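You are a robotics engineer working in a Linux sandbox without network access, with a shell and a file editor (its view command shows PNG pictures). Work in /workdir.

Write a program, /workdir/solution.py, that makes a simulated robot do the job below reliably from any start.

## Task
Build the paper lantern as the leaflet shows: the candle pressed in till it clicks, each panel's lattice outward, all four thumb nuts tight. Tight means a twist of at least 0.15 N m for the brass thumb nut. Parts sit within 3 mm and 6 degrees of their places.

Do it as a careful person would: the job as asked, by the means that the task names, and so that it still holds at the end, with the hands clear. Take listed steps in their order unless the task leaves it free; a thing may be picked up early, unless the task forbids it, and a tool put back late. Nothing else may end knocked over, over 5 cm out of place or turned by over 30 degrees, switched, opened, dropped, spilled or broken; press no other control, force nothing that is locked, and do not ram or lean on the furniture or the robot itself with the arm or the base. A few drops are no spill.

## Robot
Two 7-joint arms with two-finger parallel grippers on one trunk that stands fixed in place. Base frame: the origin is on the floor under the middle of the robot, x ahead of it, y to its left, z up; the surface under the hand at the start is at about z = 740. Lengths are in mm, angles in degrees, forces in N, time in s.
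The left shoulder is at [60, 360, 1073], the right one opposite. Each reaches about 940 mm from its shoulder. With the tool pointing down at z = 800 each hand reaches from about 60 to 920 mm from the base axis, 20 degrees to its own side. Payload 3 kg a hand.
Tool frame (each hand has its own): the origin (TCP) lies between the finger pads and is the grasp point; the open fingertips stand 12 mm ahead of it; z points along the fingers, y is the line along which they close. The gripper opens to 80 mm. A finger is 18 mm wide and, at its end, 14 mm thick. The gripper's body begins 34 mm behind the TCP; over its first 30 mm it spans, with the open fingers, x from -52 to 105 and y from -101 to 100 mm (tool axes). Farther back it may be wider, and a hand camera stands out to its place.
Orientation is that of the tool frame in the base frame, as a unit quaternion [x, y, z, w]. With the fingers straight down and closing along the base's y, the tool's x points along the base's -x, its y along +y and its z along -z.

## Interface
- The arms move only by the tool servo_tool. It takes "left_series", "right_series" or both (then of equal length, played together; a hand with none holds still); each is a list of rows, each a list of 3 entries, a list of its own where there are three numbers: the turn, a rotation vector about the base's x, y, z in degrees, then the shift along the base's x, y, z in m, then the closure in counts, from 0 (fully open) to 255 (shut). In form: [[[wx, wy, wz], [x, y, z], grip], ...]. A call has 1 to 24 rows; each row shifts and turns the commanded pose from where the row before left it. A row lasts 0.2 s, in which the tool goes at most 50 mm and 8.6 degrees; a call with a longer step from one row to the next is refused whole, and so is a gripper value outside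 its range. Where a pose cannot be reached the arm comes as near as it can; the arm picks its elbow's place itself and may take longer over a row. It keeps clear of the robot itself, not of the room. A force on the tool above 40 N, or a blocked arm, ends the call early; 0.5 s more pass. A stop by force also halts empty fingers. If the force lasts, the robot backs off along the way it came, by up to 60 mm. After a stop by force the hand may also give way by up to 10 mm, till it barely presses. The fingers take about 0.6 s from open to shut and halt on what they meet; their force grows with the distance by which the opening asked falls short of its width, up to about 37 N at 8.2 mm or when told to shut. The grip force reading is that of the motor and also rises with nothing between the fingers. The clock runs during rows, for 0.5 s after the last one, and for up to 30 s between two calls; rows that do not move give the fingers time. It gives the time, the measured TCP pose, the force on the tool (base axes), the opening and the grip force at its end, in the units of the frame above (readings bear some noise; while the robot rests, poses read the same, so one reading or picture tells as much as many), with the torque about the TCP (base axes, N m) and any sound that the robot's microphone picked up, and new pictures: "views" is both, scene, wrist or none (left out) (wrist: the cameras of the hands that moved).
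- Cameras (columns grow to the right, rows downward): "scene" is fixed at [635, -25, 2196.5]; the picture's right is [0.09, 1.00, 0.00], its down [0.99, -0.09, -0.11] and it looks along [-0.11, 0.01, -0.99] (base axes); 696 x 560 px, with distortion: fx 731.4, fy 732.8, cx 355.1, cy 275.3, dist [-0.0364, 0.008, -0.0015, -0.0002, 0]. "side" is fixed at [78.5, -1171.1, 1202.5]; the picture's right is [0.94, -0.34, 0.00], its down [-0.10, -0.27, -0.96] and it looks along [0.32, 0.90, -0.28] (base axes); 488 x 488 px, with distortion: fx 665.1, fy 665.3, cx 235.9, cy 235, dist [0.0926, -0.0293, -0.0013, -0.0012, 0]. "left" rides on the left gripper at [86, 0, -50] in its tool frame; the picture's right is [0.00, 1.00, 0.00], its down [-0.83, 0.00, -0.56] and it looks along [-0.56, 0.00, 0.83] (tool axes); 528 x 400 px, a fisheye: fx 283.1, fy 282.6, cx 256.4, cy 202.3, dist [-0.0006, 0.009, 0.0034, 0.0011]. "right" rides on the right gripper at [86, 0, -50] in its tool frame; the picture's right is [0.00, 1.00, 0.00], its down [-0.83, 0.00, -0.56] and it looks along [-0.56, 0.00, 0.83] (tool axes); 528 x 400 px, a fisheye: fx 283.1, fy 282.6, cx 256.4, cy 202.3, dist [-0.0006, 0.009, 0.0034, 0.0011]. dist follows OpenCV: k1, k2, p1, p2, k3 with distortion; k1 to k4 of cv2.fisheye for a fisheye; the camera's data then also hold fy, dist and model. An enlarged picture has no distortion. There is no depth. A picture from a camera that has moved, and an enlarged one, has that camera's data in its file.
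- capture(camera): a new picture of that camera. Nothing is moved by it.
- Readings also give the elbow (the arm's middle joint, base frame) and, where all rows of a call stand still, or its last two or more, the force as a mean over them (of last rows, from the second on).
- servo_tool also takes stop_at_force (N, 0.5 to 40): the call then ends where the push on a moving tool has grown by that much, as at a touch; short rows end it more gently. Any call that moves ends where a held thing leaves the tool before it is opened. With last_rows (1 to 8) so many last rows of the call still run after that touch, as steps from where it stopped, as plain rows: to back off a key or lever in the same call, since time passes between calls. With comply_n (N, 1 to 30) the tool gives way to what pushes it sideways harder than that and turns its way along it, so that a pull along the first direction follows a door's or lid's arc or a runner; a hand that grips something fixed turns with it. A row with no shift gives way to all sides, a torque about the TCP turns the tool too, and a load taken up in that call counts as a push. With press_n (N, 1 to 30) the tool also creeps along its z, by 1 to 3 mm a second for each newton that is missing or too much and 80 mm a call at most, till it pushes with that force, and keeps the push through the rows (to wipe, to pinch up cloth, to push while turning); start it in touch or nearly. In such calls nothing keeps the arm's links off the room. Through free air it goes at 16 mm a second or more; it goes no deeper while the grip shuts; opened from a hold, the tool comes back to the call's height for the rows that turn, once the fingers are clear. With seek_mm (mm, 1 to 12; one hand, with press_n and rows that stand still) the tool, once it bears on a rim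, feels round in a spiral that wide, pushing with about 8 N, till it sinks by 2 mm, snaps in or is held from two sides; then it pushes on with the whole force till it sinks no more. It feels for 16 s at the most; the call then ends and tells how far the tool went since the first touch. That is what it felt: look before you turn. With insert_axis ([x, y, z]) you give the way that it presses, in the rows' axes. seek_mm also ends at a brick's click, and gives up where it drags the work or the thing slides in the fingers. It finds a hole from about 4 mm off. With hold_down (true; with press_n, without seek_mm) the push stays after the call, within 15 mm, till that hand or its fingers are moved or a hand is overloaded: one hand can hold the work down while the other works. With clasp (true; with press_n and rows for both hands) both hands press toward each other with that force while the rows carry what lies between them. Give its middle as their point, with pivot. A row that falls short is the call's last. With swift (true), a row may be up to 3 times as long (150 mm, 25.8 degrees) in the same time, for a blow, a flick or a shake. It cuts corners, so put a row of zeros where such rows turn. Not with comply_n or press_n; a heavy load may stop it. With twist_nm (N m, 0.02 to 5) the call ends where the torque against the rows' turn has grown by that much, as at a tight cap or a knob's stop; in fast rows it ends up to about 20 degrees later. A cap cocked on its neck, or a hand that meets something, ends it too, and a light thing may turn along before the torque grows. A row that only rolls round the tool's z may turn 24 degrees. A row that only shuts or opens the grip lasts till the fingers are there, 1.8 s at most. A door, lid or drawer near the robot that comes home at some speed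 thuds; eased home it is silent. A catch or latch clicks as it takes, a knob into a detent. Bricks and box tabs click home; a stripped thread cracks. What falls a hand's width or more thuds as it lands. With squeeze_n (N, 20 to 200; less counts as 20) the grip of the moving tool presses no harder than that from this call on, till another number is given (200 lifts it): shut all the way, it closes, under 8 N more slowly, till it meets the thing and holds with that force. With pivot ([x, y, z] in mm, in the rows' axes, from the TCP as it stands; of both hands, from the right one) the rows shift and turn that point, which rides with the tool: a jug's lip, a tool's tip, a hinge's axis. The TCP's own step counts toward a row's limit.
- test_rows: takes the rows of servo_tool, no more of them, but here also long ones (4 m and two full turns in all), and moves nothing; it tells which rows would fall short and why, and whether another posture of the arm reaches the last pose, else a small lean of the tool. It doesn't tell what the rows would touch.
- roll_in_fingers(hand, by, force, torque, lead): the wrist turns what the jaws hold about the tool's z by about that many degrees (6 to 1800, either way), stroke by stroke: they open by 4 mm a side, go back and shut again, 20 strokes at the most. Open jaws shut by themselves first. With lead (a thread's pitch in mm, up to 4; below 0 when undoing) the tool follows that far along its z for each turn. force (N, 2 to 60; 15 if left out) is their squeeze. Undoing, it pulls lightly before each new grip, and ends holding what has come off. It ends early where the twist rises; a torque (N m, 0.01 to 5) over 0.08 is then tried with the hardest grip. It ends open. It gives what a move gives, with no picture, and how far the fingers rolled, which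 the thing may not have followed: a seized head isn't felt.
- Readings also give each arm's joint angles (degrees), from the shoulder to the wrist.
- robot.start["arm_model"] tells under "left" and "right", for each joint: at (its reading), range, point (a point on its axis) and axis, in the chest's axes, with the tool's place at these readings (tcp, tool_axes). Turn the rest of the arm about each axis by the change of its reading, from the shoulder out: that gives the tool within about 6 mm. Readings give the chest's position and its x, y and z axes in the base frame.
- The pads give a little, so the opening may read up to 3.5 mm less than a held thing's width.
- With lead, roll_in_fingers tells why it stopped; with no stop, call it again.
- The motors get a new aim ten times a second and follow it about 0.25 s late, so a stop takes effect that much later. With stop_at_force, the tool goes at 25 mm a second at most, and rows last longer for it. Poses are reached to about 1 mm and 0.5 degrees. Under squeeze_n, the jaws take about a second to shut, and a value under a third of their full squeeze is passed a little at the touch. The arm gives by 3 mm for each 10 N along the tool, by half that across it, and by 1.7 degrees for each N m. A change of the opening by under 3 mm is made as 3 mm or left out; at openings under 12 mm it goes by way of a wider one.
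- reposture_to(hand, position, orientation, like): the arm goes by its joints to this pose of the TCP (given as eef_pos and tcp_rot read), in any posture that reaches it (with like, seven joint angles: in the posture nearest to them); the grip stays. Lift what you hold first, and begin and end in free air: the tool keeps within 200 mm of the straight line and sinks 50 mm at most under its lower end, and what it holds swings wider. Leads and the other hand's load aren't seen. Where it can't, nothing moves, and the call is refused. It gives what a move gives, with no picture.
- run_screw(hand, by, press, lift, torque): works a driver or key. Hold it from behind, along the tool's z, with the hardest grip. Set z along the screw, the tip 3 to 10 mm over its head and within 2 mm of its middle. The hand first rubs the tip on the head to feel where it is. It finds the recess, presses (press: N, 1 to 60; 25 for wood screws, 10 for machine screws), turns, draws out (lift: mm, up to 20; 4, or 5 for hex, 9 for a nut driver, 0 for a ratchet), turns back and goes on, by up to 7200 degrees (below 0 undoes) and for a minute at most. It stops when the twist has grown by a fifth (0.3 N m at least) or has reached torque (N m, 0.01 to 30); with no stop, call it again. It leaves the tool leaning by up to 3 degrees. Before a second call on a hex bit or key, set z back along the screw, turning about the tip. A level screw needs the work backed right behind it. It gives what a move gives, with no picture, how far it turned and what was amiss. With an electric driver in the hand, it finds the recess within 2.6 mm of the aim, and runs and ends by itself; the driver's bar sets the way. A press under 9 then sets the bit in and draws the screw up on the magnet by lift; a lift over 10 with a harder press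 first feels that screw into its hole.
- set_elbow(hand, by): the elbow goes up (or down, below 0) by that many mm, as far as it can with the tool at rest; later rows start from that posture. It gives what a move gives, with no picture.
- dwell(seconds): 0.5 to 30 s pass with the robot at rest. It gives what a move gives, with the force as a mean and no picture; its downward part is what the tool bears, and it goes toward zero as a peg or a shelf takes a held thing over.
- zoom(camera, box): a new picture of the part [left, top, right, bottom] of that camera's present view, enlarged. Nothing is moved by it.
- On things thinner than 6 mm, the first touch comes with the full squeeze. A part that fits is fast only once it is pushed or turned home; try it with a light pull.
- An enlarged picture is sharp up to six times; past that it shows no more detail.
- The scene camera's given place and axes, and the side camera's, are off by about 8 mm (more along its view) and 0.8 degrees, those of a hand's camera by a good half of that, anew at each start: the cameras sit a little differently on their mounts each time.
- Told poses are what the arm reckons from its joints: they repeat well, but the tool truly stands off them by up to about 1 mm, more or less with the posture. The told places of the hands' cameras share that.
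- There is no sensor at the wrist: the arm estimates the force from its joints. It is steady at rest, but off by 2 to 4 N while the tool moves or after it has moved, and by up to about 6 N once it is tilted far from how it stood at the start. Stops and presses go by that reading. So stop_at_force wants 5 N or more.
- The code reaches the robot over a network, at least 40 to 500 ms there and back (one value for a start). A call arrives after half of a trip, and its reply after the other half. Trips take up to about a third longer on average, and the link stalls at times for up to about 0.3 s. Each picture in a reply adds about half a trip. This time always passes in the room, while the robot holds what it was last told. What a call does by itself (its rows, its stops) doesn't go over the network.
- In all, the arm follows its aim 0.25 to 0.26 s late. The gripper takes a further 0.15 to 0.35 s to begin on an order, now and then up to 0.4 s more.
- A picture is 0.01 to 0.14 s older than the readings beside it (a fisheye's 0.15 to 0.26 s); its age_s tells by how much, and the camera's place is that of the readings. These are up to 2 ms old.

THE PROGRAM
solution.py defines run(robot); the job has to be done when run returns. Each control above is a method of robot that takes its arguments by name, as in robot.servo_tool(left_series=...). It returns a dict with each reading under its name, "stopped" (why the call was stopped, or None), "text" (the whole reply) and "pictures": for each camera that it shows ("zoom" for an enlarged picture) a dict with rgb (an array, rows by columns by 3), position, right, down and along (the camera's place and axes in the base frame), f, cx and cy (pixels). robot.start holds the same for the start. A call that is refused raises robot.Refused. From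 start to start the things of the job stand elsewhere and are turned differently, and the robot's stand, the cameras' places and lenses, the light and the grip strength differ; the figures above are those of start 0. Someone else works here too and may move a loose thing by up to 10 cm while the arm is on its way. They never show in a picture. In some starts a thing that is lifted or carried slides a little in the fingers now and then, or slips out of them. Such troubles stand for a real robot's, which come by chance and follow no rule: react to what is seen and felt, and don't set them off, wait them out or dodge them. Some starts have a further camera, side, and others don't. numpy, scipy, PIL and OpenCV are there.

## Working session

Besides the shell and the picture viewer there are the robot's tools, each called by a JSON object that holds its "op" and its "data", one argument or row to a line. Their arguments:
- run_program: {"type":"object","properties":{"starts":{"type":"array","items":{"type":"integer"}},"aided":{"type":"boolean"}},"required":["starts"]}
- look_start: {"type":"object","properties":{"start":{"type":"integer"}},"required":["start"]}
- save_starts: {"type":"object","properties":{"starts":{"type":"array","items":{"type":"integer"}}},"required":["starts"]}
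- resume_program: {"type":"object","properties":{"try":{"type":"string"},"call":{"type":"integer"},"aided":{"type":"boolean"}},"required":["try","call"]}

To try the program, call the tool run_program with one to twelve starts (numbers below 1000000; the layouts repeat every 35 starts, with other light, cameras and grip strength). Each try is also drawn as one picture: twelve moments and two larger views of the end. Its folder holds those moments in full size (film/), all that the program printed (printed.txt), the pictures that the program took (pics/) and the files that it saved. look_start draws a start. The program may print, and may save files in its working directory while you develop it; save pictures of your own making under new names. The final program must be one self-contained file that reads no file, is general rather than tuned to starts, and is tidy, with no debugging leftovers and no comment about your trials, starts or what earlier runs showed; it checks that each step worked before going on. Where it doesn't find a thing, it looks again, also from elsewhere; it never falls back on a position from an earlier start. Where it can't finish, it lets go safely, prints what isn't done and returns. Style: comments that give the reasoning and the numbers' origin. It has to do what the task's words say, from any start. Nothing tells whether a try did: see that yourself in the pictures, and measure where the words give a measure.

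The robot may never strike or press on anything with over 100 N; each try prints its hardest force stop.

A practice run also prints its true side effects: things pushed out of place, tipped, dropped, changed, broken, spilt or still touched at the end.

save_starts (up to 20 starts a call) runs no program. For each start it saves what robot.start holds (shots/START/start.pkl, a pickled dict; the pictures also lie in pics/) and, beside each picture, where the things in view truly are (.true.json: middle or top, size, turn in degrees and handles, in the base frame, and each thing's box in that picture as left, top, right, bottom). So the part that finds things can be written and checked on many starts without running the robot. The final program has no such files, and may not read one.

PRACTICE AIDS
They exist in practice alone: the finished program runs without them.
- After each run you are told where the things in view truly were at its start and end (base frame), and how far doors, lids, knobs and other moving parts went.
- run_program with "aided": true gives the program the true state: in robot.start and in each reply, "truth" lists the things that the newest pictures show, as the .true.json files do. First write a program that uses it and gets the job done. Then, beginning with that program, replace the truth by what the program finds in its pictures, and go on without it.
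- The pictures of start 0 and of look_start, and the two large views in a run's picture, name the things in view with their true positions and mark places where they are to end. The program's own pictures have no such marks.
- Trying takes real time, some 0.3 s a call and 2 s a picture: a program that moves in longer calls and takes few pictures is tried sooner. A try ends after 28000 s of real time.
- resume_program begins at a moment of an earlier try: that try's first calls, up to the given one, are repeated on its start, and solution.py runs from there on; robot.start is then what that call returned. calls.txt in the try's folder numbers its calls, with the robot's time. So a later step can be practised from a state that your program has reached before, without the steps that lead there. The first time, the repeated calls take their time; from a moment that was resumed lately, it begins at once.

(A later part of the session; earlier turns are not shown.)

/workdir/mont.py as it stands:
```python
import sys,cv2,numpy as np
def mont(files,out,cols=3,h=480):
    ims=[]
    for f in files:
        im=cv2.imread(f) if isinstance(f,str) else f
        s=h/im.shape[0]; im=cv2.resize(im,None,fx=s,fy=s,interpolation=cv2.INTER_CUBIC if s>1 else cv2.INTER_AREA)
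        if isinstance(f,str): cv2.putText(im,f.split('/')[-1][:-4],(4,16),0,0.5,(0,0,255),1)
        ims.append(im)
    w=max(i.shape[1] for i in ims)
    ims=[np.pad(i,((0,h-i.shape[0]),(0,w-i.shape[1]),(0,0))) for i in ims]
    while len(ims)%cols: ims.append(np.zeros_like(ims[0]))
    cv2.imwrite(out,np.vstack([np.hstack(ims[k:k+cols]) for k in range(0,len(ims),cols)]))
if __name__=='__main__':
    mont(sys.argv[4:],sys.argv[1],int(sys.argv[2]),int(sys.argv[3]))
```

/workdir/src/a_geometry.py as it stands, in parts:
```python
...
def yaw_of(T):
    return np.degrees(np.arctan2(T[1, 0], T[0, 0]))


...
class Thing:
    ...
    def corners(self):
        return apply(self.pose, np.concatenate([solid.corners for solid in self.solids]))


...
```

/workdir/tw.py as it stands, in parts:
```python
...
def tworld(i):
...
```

```bash
cd /workdir && cat src/c_vision.py; cat lib0.py dev.py tw.py t_survey.py truth.py
```

```text
# ---------------------------------------------------------------------------------------------
# Finding things by their colours
# ---------------------------------------------------------------------------------------------

CELL = 5.0
GRID = np.stack(np.meshgrid(np.arange(200, 1150, CELL), np.arange(-800, 800, CELL), indexing="ij"), -1)


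def grid_at(height):
    return np.concatenate([GRID, np.full((*GRID.shape[:2], 1), height)], -1)


def material_map(views, things, material, height):
    """For each cell of the table: the views' summed chances of that material at that height,
    and how many views show the cell past the known things."""
    total, count = np.zeros(GRID.shape[:2]), np.zeros(GRID.shape[:2])
    for view in views:
        rows, columns, shown = view.look_up(grid_at(height), view.uncovered(things))
        total += view.materials[rows, columns, material] * shown
        count += shown
    return total, count


def appearance(view, group):
    """Sample points of the group as this view would see it, and of the table right around it:
    their places, materials and weights. Small patches weigh more than their area."""
    origin = view.camera[:3, 3]
    corners = np.concatenate([thing.corners() for thing in group])
    shadow = origin + (corners - origin) * ((origin[2] - TABLE) / np.maximum(origin[2] - corners[:, 2:], 20))
    askew = pose(yaw=yaw_of(group[0].pose) + 17)   # so that no row of samples runs along an edge
    shadow = apply(inverse(askew), shadow)
    low, high = shadow.min(0) - 10, shadow.max(0) + 10
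    step = np.sqrt(np.prod((high - low)[:2]) / 900)
    x, y = np.meshgrid(np.arange(low[0], high[0], step), np.arange(low[1], high[1], step))
    spots = apply(askew, np.c_[x.ravel(), y.ravel(), np.full(x.size, TABLE)])
    rays = unit(spots - origin)
    material, reach = cast(origin, rays, group)
    hit = np.isfinite(reach)
    used = ndimage.binary_dilation(hit.reshape(x.shape), iterations=max(2, int(7 / step))).ravel()
    spots[hit] = origin + rays[hit] * reach[hit, None]
    weights = np.bincount(material[used])[material[used]] ** -0.5
    return spots[used], material[used], weights / weights.sum()


def match(views, masks, group, shifts):
    """How well the group, shifted over the table by each of these, suits the views: 0 to 1."""
    total, seen = 0.05, 0.15   # a place that no view shows scores a third
    for view, uncovered in zip(views, masks):
        points, material, weights = appearance(view, group)
        rows, columns, shown = view.look_up(points + shifts[:, None], uncovered)
        total = total + (view.materials[rows, columns, material] * shown) @ weights
        seen = seen + shown @ weights
    return total / seen


def settle_on(views, masks, group, radius, symmetry):
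    """Moves the group to its best match within that radius, in ever finer steps; gives the score."""
    thing = group[0]
    turns = np.arange(0, symmetry, 15.0) if symmetry else [0]
    for step in (radius / 4, radius / 10, min(radius / 24, 1.5)):
        span = np.arange(-4, 5) * step if step > radius / 5 else np.arange(-2, 3) * step
        shifts = np.array([(x, y, 0) for x in span for y in span])
        middle, start, best = pose(*thing.corners().mean(0)), thing.pose, (-1, None)
        for turn in turns:
            thing.pose = middle @ pose(yaw=turn) @ inverse(middle) @ start
            scores = match(views, masks, group, shifts)
            if scores.max() > best[0]:
                best = scores.max(), pose(*shifts[scores.argmax()]) @ thing.pose
        thing.pose = best[1]
        if symmetry:
            turns = np.arange(-2, 3) * (turns[1] - turns[0]) / 3
    return best[0]


# Per kind: the material that gives it away and that material's height over the table, the size
# of the patch, and the turn after which the thing looks the same (0: any).
CLUES = {
    "post stand": (PALE, 28, 100, 90), "panel stand": (PALE, 26, 130, 180), "base": (DARK, 30, 130, 90),
    "frame": (DARK, 14, 150, 90), "candle": (WHITE, 25, 35, 180), "nut": (BRASS, 13, 20, 0),
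    "post": (WOOD, 15, 50, 180), "panel": (WHITE, 4, 100, 180),
}


def search(views, group, others, around=None, radius=np.inf):
    """Moves the group to where it suits the views best, anywhere or near a place; gives the score."""
    thing = group[0]
    material, height, size, symmetry = CLUES[thing.kind]
    total, count = material_map(views, others, material, TABLE + height)
    green, green_count = material_map(views, others, GREEN, TABLE)
    # A likely place has much of the material, and table around it.
    promise = ndimage.uniform_filter(total / (count + 0.1), int(size / CELL))
    promise *= ndimage.uniform_filter(green / (green_count + 0.1), int(2 * size / CELL))
    if around is not None:
        promise[np.linalg.norm(GRID - around[:2, 3], axis=-1) > radius] = 0
    masks = [view.uncovered(others) for view in views]
    start, best = thing.pose, (0.0, thing.pose)
    middle = thing.corners().mean(0)
    for _ in range(6):
        if promise.max() < 0.02 or best[0] > 0.85:
            break
        spot = GRID[np.unravel_index(promise.argmax(), promise.shape)]
        promise[np.linalg.norm(GRID - spot, axis=-1) < 0.6 * size] = 0
        thing.pose = pose(*(spot - middle[:2])) @ start
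        score = settle_on(views, masks, group, 0.45 * size, symmetry)
        if score > best[0]:
            best = score, thing.pose
    thing.pose = best[1]
    return best[0]


# ---------------------------------------------------------------------------------------------
# Measuring things by their edges
# ---------------------------------------------------------------------------------------------

PROFILE = np.arange(-15, 16)


def find_edges(view, points, tangents, things, span):
    """For the model's edge points that this view shows between two materials: their indices,
    their directions across the edge in the picture, pixels per mm, and where the picture has
    such an edge within span mm (with a weight, 0 where it has none)."""
    origin = view.camera[:3, 3]
    index = np.flatnonzero(view.shows(view.project(points)))
    across = np.cross(tangents[index], unit(points[index] - origin))
    slanted = np.linalg.norm(across, axis=1) > 0.15
    index, across = index[slanted], unit(across[slanted])
    first, first_reach = view.cast(points[index] - 0.04 * across, things)
    second, second_reach = view.cast(points[index] + 0.04 * across, things)
    nearest = np.minimum(first_reach, second_reach) - np.linalg.norm(points[index] - origin, axis=1)
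    usable = (first != second) & (first != HAND) & (second != HAND) & (np.abs(nearest) < 1.0)
    index, across, first, second = index[usable], across[usable], first[usable], second[usable]
    if not len(index):
        return None
    pixels = view.project(points[index])
    along = unit(view.project(points[index] + 0.5 * tangents[index]) - pixels)
    normal = view.project(points[index] + across) - pixels
    normal -= along * (normal * along).sum(1, keepdims=True)
    scale = np.linalg.norm(normal, axis=1)
    normal = unit(normal)
    step = np.maximum(span * scale / 12, 0.8)
    line = pixels[:, None] + normal[:, None] * (step[:, None] * PROFILE)[..., None]
    colours = np.mean([view.colours(line + k * along[:, None]) for k in (-2, -1, 0, 1, 2)], axis=0)
    # An edge is a peak of the colour's change, with the first material before it and the second after.
    change = np.linalg.norm(colours[:, 2:] - colours[:, :-2], axis=2)
    odds = np.log(likelihoods(colours) + 0.3)
    rows = np.arange(len(index))
    verdict = odds[rows, :, first] - odds[rows, :, second]
    plausible = np.clip((verdict[:, :-6] - verdict[:, 6:]) / 3 - 0.2, 0, 1)
    before, peak, after = change[:, 1:-3], change[:, 2:-2], change[:, 3:-1]
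    offsets = step[:, None] * PROFILE[3:-3]
    nearness = np.exp(-0.5 * (offsets / np.maximum(0.7 * span * scale, 1.5)[:, None]) ** 2)
    merit = np.sqrt(peak) * plausible * nearness * (peak >= before) * (peak > after) * (peak > 5)
    merit *= view.shows(line[:, :-6]) & view.shows(line[:, 6:])
    best = merit.argmax(1)
    before, peak, after = before[rows, best], peak[rows, best], after[rows, best]
    found = offsets[rows, best] + step * 0.5 * (after - before) / np.maximum(2 * peak - before - after, 1e-3)
    weight = (merit[rows, best] > 0.3) * plausible[rows, best] * np.minimum(peak / 20, 1)
    return index, normal, scale, pixels + normal * (found * (weight > 0))[:, None], weight


def fit(views, thing, things, freedom, span=4.0, about=None, parts=None, only=None):
    """Moves the thing till its edges lie on those in the views, and gives the share that do.

    freedom: how far it may be off along and about the axes of `about` (its own pose if left out).
    things: all that may hide it or lie behind it. parts: the things whose edges count, if not its
    own alone. only: picks edge points by their place in the thing's frame.
    """
    start = thing.pose
    about = start if about is None else about
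    solids = [(inverse(start) @ part.pose, solid) for part in parts or [thing] for solid in part.solids]
    points = np.concatenate([apply(T, solid.edge_points) for T, solid in solids])
    tangents = np.concatenate([solid.edge_tangents @ T[:3, :3].T for T, solid in solids])
    if only is not None:
        points, tangents = points[only(points)], tangents[only(points)]
    things = [thing] + [other for other in things if other is not thing]
    freedom = np.asarray(freedom, float)
    basis = np.diag(freedom)[freedom > 0]
    change = np.zeros(len(basis))

    def moved(amounts):
        x, y, z, roll, pitch, yaw = amounts @ basis
        return about @ pose(x, y, z, yaw, pitch, roll) @ inverse(about) @ start

    def misses(amounts):
        places = apply(moved(amounts), points)
        return np.concatenate([((view.project(places[index]) - target) * normal).sum(1) / scale
                               for view, (index, normal, scale, target, _) in seen])

    for span in np.geomspace(span, 0.5, max(2, int(np.log2(span) + 3))):
        T = thing.pose
        seen = [(view, find_edges(view, apply(T, points), tangents @ T[:3, :3].T, things, span)) for view in views]
        seen = [(view, edges) for view, edges in seen if edges is not None]
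        if not seen:
            return 0.0
        weight = np.concatenate([edges[4] for _, edges in seen])
        noise = np.hypot(0.1, 0.4 / np.concatenate([edges[2] for _, edges in seen]))
        for _ in range(5):
            miss = misses(change)
            slope = np.stack([(misses(change + 0.01 * e) - miss) / 0.01 for e in np.eye(len(basis))], 1)
            # Neighbouring samples err alike, so all together count as no more than 40.
            trust = weight / noise ** 2 / (1 + (miss / np.hypot(1.5 * noise, span / 4)) ** 2) ** 2
            trust *= min(1.0, 40 / len(miss))
            change -= np.linalg.solve(slope.T @ (trust[:, None] * slope) + np.eye(len(basis)),
                                      slope.T @ (trust * miss) + change)
        thing.pose = moved(change)
    return np.mean((weight > 0) & (np.abs(misses(change)) < 0.3 + 2.5 * noise))
import numpy as np, cv2, pickle
from scipy.spatial.transform import Rotation as Rot
def down(yaw, tilt=0):
    R = Rot.from_euler('z', yaw, degrees=True) * Rot.from_euler('y', tilt, degrees=True) * Rot.from_quat([0,1,0,0])
    return R
class A:
    def __init__(s, robot):
        s.r=robot; s.last=robot.start; s.grip={'left':0,'right':0}; s.n=0
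    def pose(s,h): return np.array(s.last[h+'_eef_pos']), Rot.from_quat(s.last[h+'_tcp_rot'])
    def go(s,h,p,R=None,step=45,**kw):
        p0,R0=s.pose(h)
        if R is None: R=R0
        d=np.array(p,float)-p0; w=np.degrees((R*R0.inv()).as_rotvec())
        n=int(max(1,np.ceil(np.linalg.norm(d)/step),np.ceil(np.linalg.norm(w)/8)))
        rows=[[list(w/n),list(d/n/1000),s.grip[h]]]*n
        while rows:
            s.last=s.r.servo_tool(**{h+'_series':rows[:24]},**kw); rows=rows[24:]
            if s.last['stopped']: print('STOP',s.last['stopped']); break
        return s.last
    def snap(s,cam,name,box=None):
        r=s.r.capture(camera=cam) if box is None else s.r.zoom(camera=cam,box=box)
        p=list(r['pictures'].values())[0]
        cv2.imwrite(name+'.png',p['rgb'][:,:,::-1]); pickle.dump(p,open(name+'.pkl','wb'))
        return r
def T(r,n): return [t for t in r['truth'] if t['name']==n]
def rep(a,tag,h):
    r=a.last
    print(tag,r['time_s'],r[h+'_eef_pos'],r[h+'_ft_force'],r[h+'_ft_torque'],r[h+'_opening'],r[h+'_finger_force'],(r['stopped'] or '')[:60],{k:v for k,v in r.items() if 'sound' in k})
def grip(a,h,g,**kw):
    a.grip[h]=g; a.last=a.r.servo_tool(**{h+'_series':[[[0,0,0],[0,0,0],g]]},**kw); rep(a,'grip',h)
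def sidebox(a,P,half,cam='side'):
    c=a.r.start['pictures'][cam]
    d=np.array(P)-c['position']; H,W=c['rgb'].shape[:2]
    z=d@c['along']; u=c['cx']+c['f']*(d@c['right'])/z; v=c['cy']+c['f']*(d@c['down'])/z; r=c['f']*half/z
    return [int(np.clip(x,0,m)) for x,m in zip((u-r,v-r,u+r,v+r),(W,H,W,H))]
import glob,json,pickle,sys,cv2,numpy as np
def source(parts='abcdefgh'):
    return '\n\n'.join(open(f).read().rstrip('\n')+'\n' for f in sorted(glob.glob('/workdir/src/*.py')) if f.split('/')[-1][0] in parts)
def loadpic(f):
    f=f[:-4] if f.endswith('.png') else f
    p=json.load(open(f+'.json')); p={k:(np.array(v) if isinstance(v,list) else v) for k,v in p.items()}
    p['rgb']=cv2.imread(f+'.png')[:,:,::-1].copy(); return p
from dev import *
exec(source())
from truth import things as _things
def tworld(i):
    W=[]; T=_things(i); 
    for t in T:
        x,y,z=t['centre']; n=t['name']; a=t['yaw']
        if n=='lantern base': W.append(Thing('base',pose(x,y,740,a)))
        if n=='lantern top frame': W.append(Thing('frame',pose(x,y,740,a)))
        if n=='brass thumb nut': W.append(Thing('nut',pose(x,y,740,a)))
        if n=='lantern post': W.append(Thing('post',pose(x,y,768,a)))
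        if n=='paper panel': W.append(Thing('panel',pose(x,y,748,a)))
        if n=='candle': W.append(Thing('candle',pose(x,y,758,a)@pose(pitch=90)@pose(z=-27.5)))
    for k,n,m in (('post stand','lantern post',0),('panel stand','paper panel',0)):
        P=[t for t in T if t['name']==n]; c=np.mean([t['centre'] for t in P],0)
        W.append(Thing(k,pose(c[0],c[1],740,P[0]['yaw'])))
    return W
def draw(view,things,scale=1):
    im=np.clip(view.rgb,0,255).astype(np.uint8)[:,:,::-1].copy()
    if scale!=1: im=cv2.resize(im,None,fx=scale,fy=scale,interpolation=cv2.INTER_CUBIC)
    for t in things:
        T=t.pose; P=apply(T,np.concatenate([s.edge_points for s in t.solids])); G=np.concatenate([s.edge_tangents for s in t.solids])@T[:3,:3].T
        e=find_edges(view,P,G,things,0.8)
        if e is None: continue
        uv=(view.project(P[e[0]])+.5)*scale-.5
        for (u,v),w in zip(uv,e[4]): cv2.circle(im,(int(round(u)),int(round(v))),0 if scale*view.lens.focal[0]<700 else 1,(255,255,0) if w>0 else (255,0,255),-1)
    return im
def mkgroup(kind):
    t=Thing(kind,pose(600,0,740)); g=[t]
    if kind=='post stand': g+=[Thing('post',pose(30*i,30*j,28),t) for i,j in CORNERS]
    if kind=='panel stand': g+=[Thing('panel',pose(0,y,8),t) for y in(-60,-20,20,60)]
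    if kind=='candle': t.pose=pose(600,0,758,pitch=90)
    return g
from tw import *
import time
from mont import mont
out=[]
for i in (8,16,20,27,34,6):
    pics=[loadpic(f) for f in sorted(glob.glob(f'runs/009_start{i}/pics/0*t.png')) if '/000' not in f]
    views=[View(p,MOUNT,colour_balance(p),hand_solids(80)) for p in pics]
    W=[]; TW=tworld(i); s=''
    for kind in ['post stand','panel stand','base','frame','candle']+['nut']*5:
        t0=time.time(); g=mkgroup(kind)
        if kind=='panel stand':
            g[0].pose=pose(600,0,740,-90)
            for q in g[1:]: q.solids=[box(WHITE,109,4.5,(0,129))] if 0 else q.solids
        sc=search(views,g,W); W+=g
        c=g[0].corners().mean(0); tt=min([t for t in TW if t.kind==kind],key=lambda t:np.linalg.norm(t.corners().mean(0)-c))
        sym=CLUES[kind][3] or 1
        s+=f'{kind} {sc:.2f} {(c-tt.corners().mean(0))[:2].round().astype(int)} {(yaw_of(g[0].pose@(pose(pitch=-90) if kind=="candle" else np.eye(4)))-yaw_of(tt.pose@(pose(pitch=-90) if kind=="candle" else np.eye(4)))+sym/2)%sym-sym/2:.0f} {time.time()-t0:.1f}s | '
    print(i,s)
import json,glob,pickle,numpy as np
def things(i):
    out=[]
    for f in glob.glob(f'/workdir/shots/{i}/pics/*.true.json'):
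        for t in json.load(open(f))['things']:
            if not any(o['name']==t['name'] and o['centre']==t['centre'] for o in out): out.append(t)
    return out
```

View /workdir/start0/pics/000_scene.png

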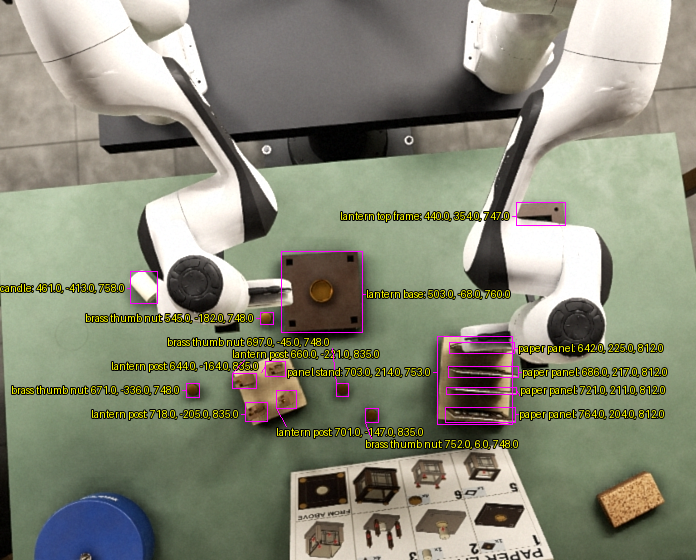

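View /workdir/start0/pics/000_side.png

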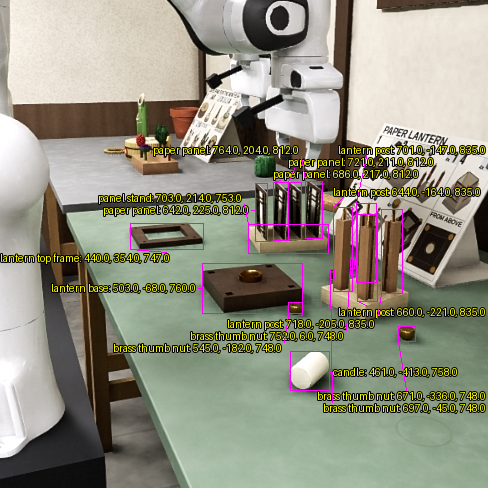

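```bash
cd /workdir && python3 mont.py view/a.png 3 400 runs/009_start8/pics/00[1-9]*t.png runs/009_start16/pics/00[1-9]*t.png; ls runs/009_start8/pics; cat runs/009_start8/calls.txt; cat shots/0/pics/000_scene.true.json | head -c 2500
```

```text
000_left.json
000_left.png
000_right.json
000_right.png
000_scene.json
000_scene.png
000_side.json
000_side.png
003_right.json
003_right.png
006_right.json
006_right.png
010_left.json
010_left.png
1 1.6 s servo_tool
2 3.6 s servo_tool
3 3.7 s capture
4 5.8 s servo_tool
5 5.9 s capture
6 9.8 s servo_tool
7 11.8 s servo_tool
8 11.9 s capture
{"time_s": 0.0, "things": [{"name": "lantern base", "centre": [503.0, -68.0, 760.0], "size": [150.0, 150.0, 41.0], "yaw": 88.0, "tilt": 0, "foot_top_z": [740.0, 781.0], "box": [281, 251, 362, 332]}, {"name": "lantern post", "centre": [644.0, -164.0, 835.0], "size": [20.0, 20.0, 170.0], "yaw": 16.0, "tilt": 0, "foot_top_z": [750.0, 920.0], "box": [265, 361, 285, 376]}, {"name": "paper panel", "centre": [642.0, 225.0, 812.0], "size": [109.0, 4.0, 129.0], "yaw": -100.0, "tilt": 2, "foot_top_z": [748.0, 877.0], "box": [449, 342, 514, 353]}, {"name": "lantern post", "centre": [660.0, -221.0, 835.0], "size": [20.0, 20.0, 170.0], "yaw": -74.0, "tilt": 0, "foot_top_z": [750.0, 920.0], "box": [232, 373, 256, 388]}, {"name": "paper panel", "centre": [686.0, 217.0, 812.0], "size": [109.0, 4.0, 129.0], "yaw": -100.0, "tilt": 2, "foot_top_z": [748.0, 877.0], "box": [448, 366, 518, 377]}, {"name": "lantern post", "centre": [718.0, -205.0, 835.0], "size": [20.0, 20.0, 170.0], "yaw": 106.0, "tilt": 0, "foot_top_z": [750.0, 920.0], "box": [245, 402, 267, 421]}, {"name": "paper panel", "centre": [721.0, 211.0, 812.0], "size": [109.0, 4.0, 129.0], "yaw": -100.0, "tilt": 2, "foot_top_z": [748.0, 877.0], "box":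 [446, 387, 516, 394]}, {"name": "lantern post", "centre": [701.0, -147.0, 835.0], "size": [20.0, 20.0, 170.0], "yaw": -164.0, "tilt": 0, "foot_top_z": [750.0, 920.0], "box": [276, 390, 296, 408]}, {"name": "paper panel", "centre": [764.0, 204.0, 812.0], "size": [109.0, 4.0, 129.0], "yaw": -100.0, "tilt": 2, "foot_top_z": [748.0, 877.0], "box": [445, 407, 515, 422]}, {"name": "lantern top frame", "centre": [440.0, 354.0, 747.0], "size": [150.0, 150.0, 14.0], "yaw": -92.0, "tilt": 0, "foot_top_z": [740.0, 754.0], "box": [516, 202, 565, 225]}, {"name": "candle", "centre": [461.0, -413.0, 758.0], "size": [36.0, 36.0, 55.0], "yaw": -143.0, "tilt": 90, "foot_top_z": [740.0, 776.0], "box": [130, 271, 157, 303]}, {"name": "brass thumb nut", "centre": [752.0, 6.0, 748.0], "size": [24.0, 24.0, 17.0], "yaw": -92.0, "tilt": 0, "foot_top_z": [740.0, 757.0], "box": [365, 408, 378, 422]}, {"name": "brass thumb nut", "centre": [545.0, -182.0, 748.0], "size": [24.0, 24.0, 17.0], "yaw": -176.0, "tilt": 0, "foot_top_z": [740.0, 757.0], "box": [260, 312, 273, 324]}, {"name": "brass thumb nut", "centre": [671.0, -336.0, 748.0], "size": [24.0, 24.0, 17.0], "yaw": -168.0, "tilt": 0, "foot_top_z": [740.0, 757.0], "box": [186, 383, 199, 397]}, {"name": "brass thumb nut", "centre": [697.0, -45.0
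```

View /workdir/view/a.png

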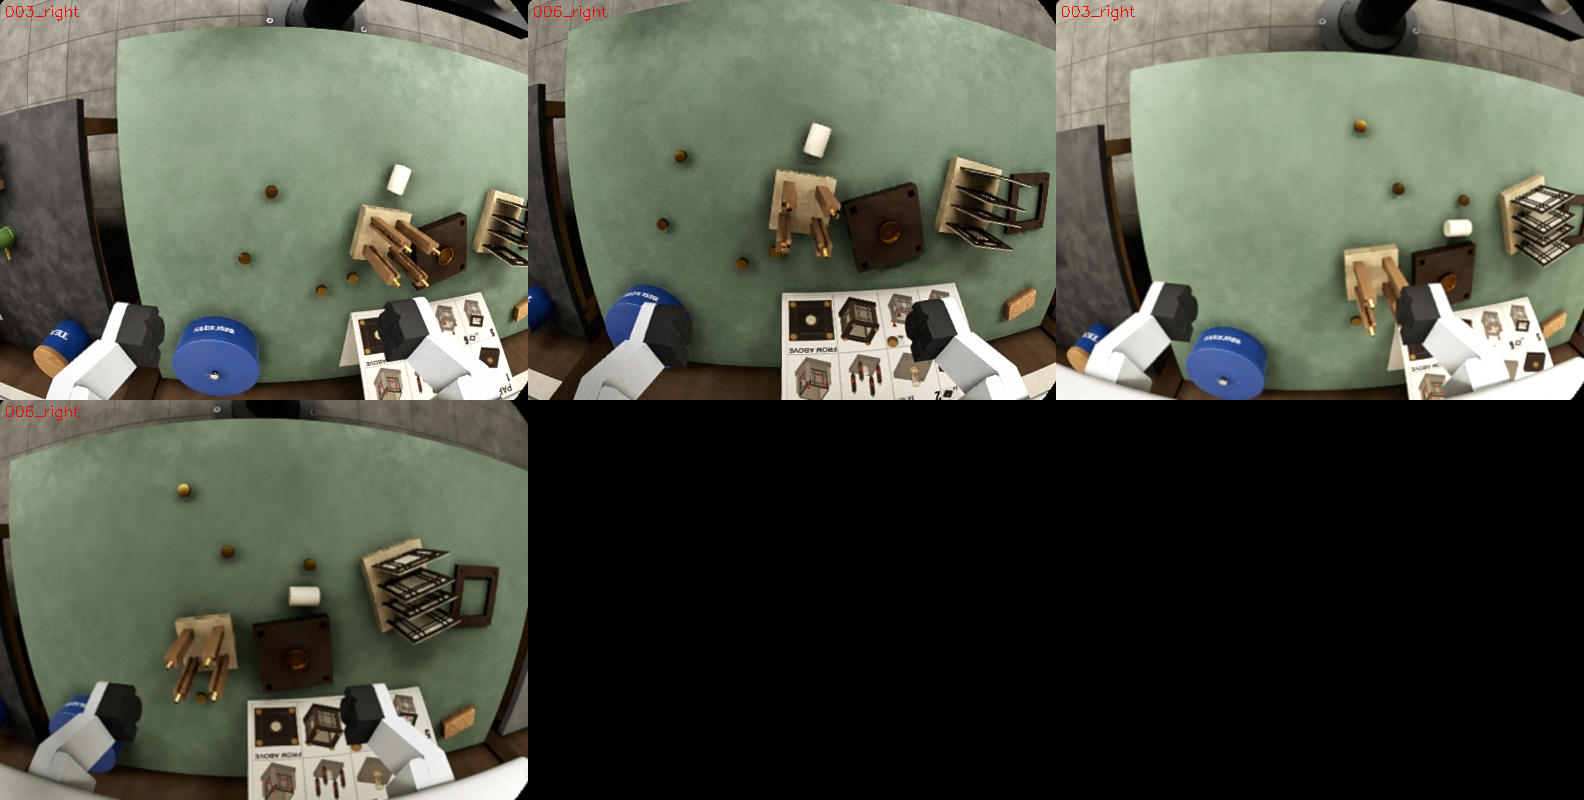

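```bash
cd /workdir && cat > t_reach.py <<'E'
from tw import *
L=np.array([60,360]);R=np.array([60,-360])
for i in range(35):
    W=tworld(i); s=f'{i:2d} '
    def d(t,S): return np.linalg.norm(t.corners().mean(0)[:2]-S)
    def az(t,S): v=t.corners().mean(0)[:2]-S; return np.degrees(np.arctan2(v[1],v[0]))
    P=[t for t in W if t.kind=='panel']; f=max(P,key=lambda t:d(t,L))
    s+=f"panel {d(f,L):.0f} off{(yaw_of(f.pose)+90-az(f,L)+180)%360-180:4.0f} "
    P=[t for t in W if t.kind=='post']; f=max(P,key=lambda t:d(t,R))
    s+=f"| post {d(f,R):.0f} off{(yaw_of(f.pose)-az(f,R)+45)%90-45:4.0f} "
    for k in ('base','frame','candle'):
        t=[t for t in W if t.kind==k][0]; s+=f"| {k} {min(d(t,L),d(t,R)):.0f} "+str(t.corners().mean(0)[:2].round().astype(int))
    s+=' nuts '+str(sorted(int(min(d(t,L),d(t,R))) for t in W if t.kind=='nut'))
    print(s)
E
python3 t_reach.py; python3 - <<'E'
import pickle
s=pickle.load(open('/workdir/shots/0/start.pkl','rb'))
print(s.keys()); print(s['arm_model']['right'])
E
```

```text
 0 panel 722 off   2 | post 676 off   3 | base 531 [503 -68]| frame 380 [440 354]| candle 406 [ 463 -411] nuts [516, 611, 710, 777]
 1 panel 710 off   6 | post 715 off -20 | base 674 [646  28]| frame 411 [470 338]| candle 613 [ 669 -293] nuts [370, 526, 692, 805]
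 2 panel 566 off  33 | post 715 off -20 | base 608 [575  37]| frame 560 [613 446]| candle 543 [ 588 -231] nuts [488, 613, 712, 751]
 3 panel 742 off  17 | post 686 off -30 | base 718 [717 -70]| frame 508 [567 322]| candle 678 [ 736 -418] nuts [488, 548, 752, 869]
 4 panel 788 off  23 | post 748 off -27 | base 583 [557 -55]| frame 603 [661 407]| candle 510 [ 570 -354] nuts [456, 562, 574, 631]
 5 panel 735 off  17 | post 754 off  -4 | base 750 [723 -10]| frame 770 [830 365]| candle 522 [ 581 -379] nuts [543, 744, 833, 847]
 6 panel 701 off  17 | post 789 off -31 | base 516 [441 -12]| frame 628 [681 456]| candle 664 [ 723 -324] nuts [503, 617, 618, 682]
 7 panel 648 off -14 | post 799 off   9 | base 599 [556  25]| frame 562 [607 487]| candle 435 [ 437 -145] nuts [501, 584, 593, 776]
 8 panel 694 off  -7 | post 765 off -36 | base 725 [752 145]| frame 672 [702 559]| candle 631 [581   3] nuts [558, 688, 794, 798]
 9 panel 618 off  17 | post 721 off -44 | base 627 [636 112]| frame 494 [522 535]| candle 517 [ 532 -150] nuts [518, 756, 760, 848]
10 panel 625 off  -3 | post 711 off -12 | base 739 [728  43]| frame 537 [589 454]| candle 581 [566  74] nuts [468, 560, 620, 710]
11 panel 714 off -14 | post 767 off -37 | base 475 [438 -72]| frame 398 [452 293]| candle 463 [ 522 -374] nuts [529, 546, 584, 764]
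12 panel 668 off   5 | post 732 off -11 | base 675 [672 -76]| frame 491 [550 327]| candle 657 [ 716 -381] nuts [492, 551, 578, 627]
13 panel 683 off  33 | post 693 off  -5 | base 563 [ 570 -122]| frame 565 [615 252]| candle 711 [ 769 -409] nuts [544, 584, 657, 791]
14 panel 788 off  14 | post 762 off -19 | base 745 [741  58]| frame 727 [785 412]| candle 641 [ 652 -114] nuts [574, 646, 768, 844]
15 panel 625 off  30 | post 702 off  13 | base 646 [630 -56]| frame 471 [531 372]| candle 446 [ 505 -396] nuts [481, 555, 696, 804]
16 panel 668 off  29 | post 795 off -12 | base 818 [811  35]| frame 640 [688 484]| candle 703 [689  46] nuts [463, 606, 643, 882]
17 panel 710 off  18 | post 671 off -17 | base 686 [684  74]| frame 637 [681 504]| candle 677 [ 736 -315] nuts [516, 534, 563, 720]
18 panel 684 off -21 | post 801 off -21 | base 687 [712 142]| frame 627 [632 618]| candle 866 [ 901 -155] nuts [553, 573, 664, 801]
19 panel 732 off  15 | post 792 off -18 | base 799 [775   4]| frame 523 [578 433]| candle 517 [ 577 -356] nuts [506, 518, 669, 697]
20 panel 831 off  39 | post 799 off -26 | base 529 [ 535 -127]| frame 606 [662 293]| candle 632 [ 692 -366] nuts [427, 668, 775, 823]
21 panel 744 off   6 | post 778 off   2 | base 607 [553   6]| frame 609 [668 401]| candle 698 [ 748 -244] nuts [427, 546, 608, 612]
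22 panel 586 off  26 | post 705 off  -9 | base 586 [526   4]| frame 529 [583 440]| candle 707 [669  -1] nuts [439, 476, 639, 749]
23 panel 693 off  24 | post 804 off  -5 | base 756 [748  47]| frame 605 [657 459]| candle 548 [ 551 -115] nuts [525, 571, 637, 684]
24 panel 779 off  19 | post 741 off -18 | base 572 [520 -20]| frame 645 [705 346]| candle 565 [ 619 -272] nuts [370, 479, 612, 633]
25 panel 705 off  43 | post 806 off  -7 | base 733 [714 -30]| frame 723 [783 381]| candle 824 [ 842 -100] nuts [496, 523, 601, 727]
26 panel 592 off  41 | post 612 off -34 | base 738 [713 -16]| frame 631 [687 430]| candle 642 [ 701 -331] nuts [453, 514, 518, 722]
27 panel 781 off   8 | post 824 off -16 | base 763 [775  94]| frame 669 [714 502]| candle 558 [605 240] nuts [591, 617, 635, 675]
28 panel 720 off  50 | post 784 off  -9 | base 641 [617 -43]| frame 694 [751 424]| candle 610 [ 661 -256] nuts [470, 641, 832, 878]
29 panel 606 off   3 | post 734 off  33 | base 639 [660 140]| frame 609 [627 582]| candle 472 [506 208] nuts [514, 554, 676, 764]
30 panel 652 off  21 | post 747 off -12 | base 604 [556  15]| frame 351 [408 315]| candle 577 [ 637 -374] nuts [534, 603, 679, 717]
31 panel 705 off   9 | post 851 off -24 | base 776 [791  99]| frame 795 [837 529]| candle 787 [ 830 -196] nuts [573, 626, 706, 869]
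32 panel 815 off  21 | post 699 off  -8 | base 791 [790 -55]| frame 521 [576 286]| candle 502 [489 -99] nuts [614, 736, 750, 803]
33 panel 683 off  44 | post 727 off   5 | base 574 [ 575 -106]| frame 682 [741 329]| candle 738 [ 753 -108] nuts [526, 555, 755, 801]
34 panel 656 off  -3 | post 881 off -33 | base 553 [538  82]| frame 669 [695 572]| candle 797 [856 305] nuts [631, 684, 690, 817]
dict_keys(['stopped', 'text', 'time_s', 'left_eef_pos', 'left_tcp_rot', 'left_ft_force', 'left_ft_torque', 'left_opening', 'left_finger_force', 'left_joint angles', 'left_elbow', 'right_eef_pos', 'right_tcp_rot', 'right_ft_force', 'right_ft_torque', 'right_opening', 'right_finger_force', 'right_joint angles', 'right_elbow', 'chest position', 'chest axes', 'pictures', 'arm_model'])
{'at': [12.75, -5.8, 5.27, 132.75, 0.78, 53.03, 17.75], 'range': [[-164.0, 164.0], [-99.0, 99.0], [-164.0, 164.0], [6.0, 174.0], [-164.0, 164.0], [-33.0, 179.0], [-209.0, 119.0]], 'point': [[60.0, -360.0, 0.0], [60.0, -360.0, 0.0], [28.9, -367.0, 314.4], [106.9, -341.6, 322.7], [446.4, -233.0, 157.7], [446.4, -233.0, 157.7], [530.2, -206.3, 50.7]], 'axis': [[0.0, 0.0, 1.0], [-0.2206, 0.9754, 0.0], [-0.0986, -0.0223, 0.9949], [-0.3088, 0.9511, -0.0093], [0.7616, 0.2414, -0.6014], [-0.3011, 0.9536, 0.0016], [-0.0004, 0.0015, -1.0]], 'slides': [False, False, False, False, False, False, False], 'tcp': [530.2, -206.2, -49.3], 'tool_axes': [[-1.0, 0.004, 0.0004], [0.004, 1.0, 0.0015], [-0.0004, 0.0015, -1.0]]}
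```

```bash
cd /workdir && ls runs/008_start0 runs/007_start5 && python3 mont.py view/a.png 4 380 runs/008_start0/q*.png runs/008_start0/a*.png
```

```text
runs/007_start5:
calls.txt
film
film.png
p0.pkl
p0.png
p1.pkl
p1.png
p2.pkl
p2.png
p3.pkl
p3.png
p4.pkl
p4.png
p5.pkl
p5.png
p6.pkl
p6.png
p7.pkl
p7.png
pics
printed.txt
solution.py

runs/008_start0:
a0.pkl
a0.png
a1.pkl
a1.png
a2.pkl
a2.png
a3.pkl
a3.png
a4.pkl
a4.png
a5.pkl
a5.png
a6.pkl
a6.png
a7.pkl
a7.png
a8.pkl
a8.png
calls.txt
film
film.png
n0.pkl
n0.png
n1.pkl
n1.png
n2.pkl
n2.png
pics
printed.txt
q0.pkl
q0.png
q1.pkl
q1.png
q2.pkl
q2.png
q3.pkl
q3.png
solution.py
```

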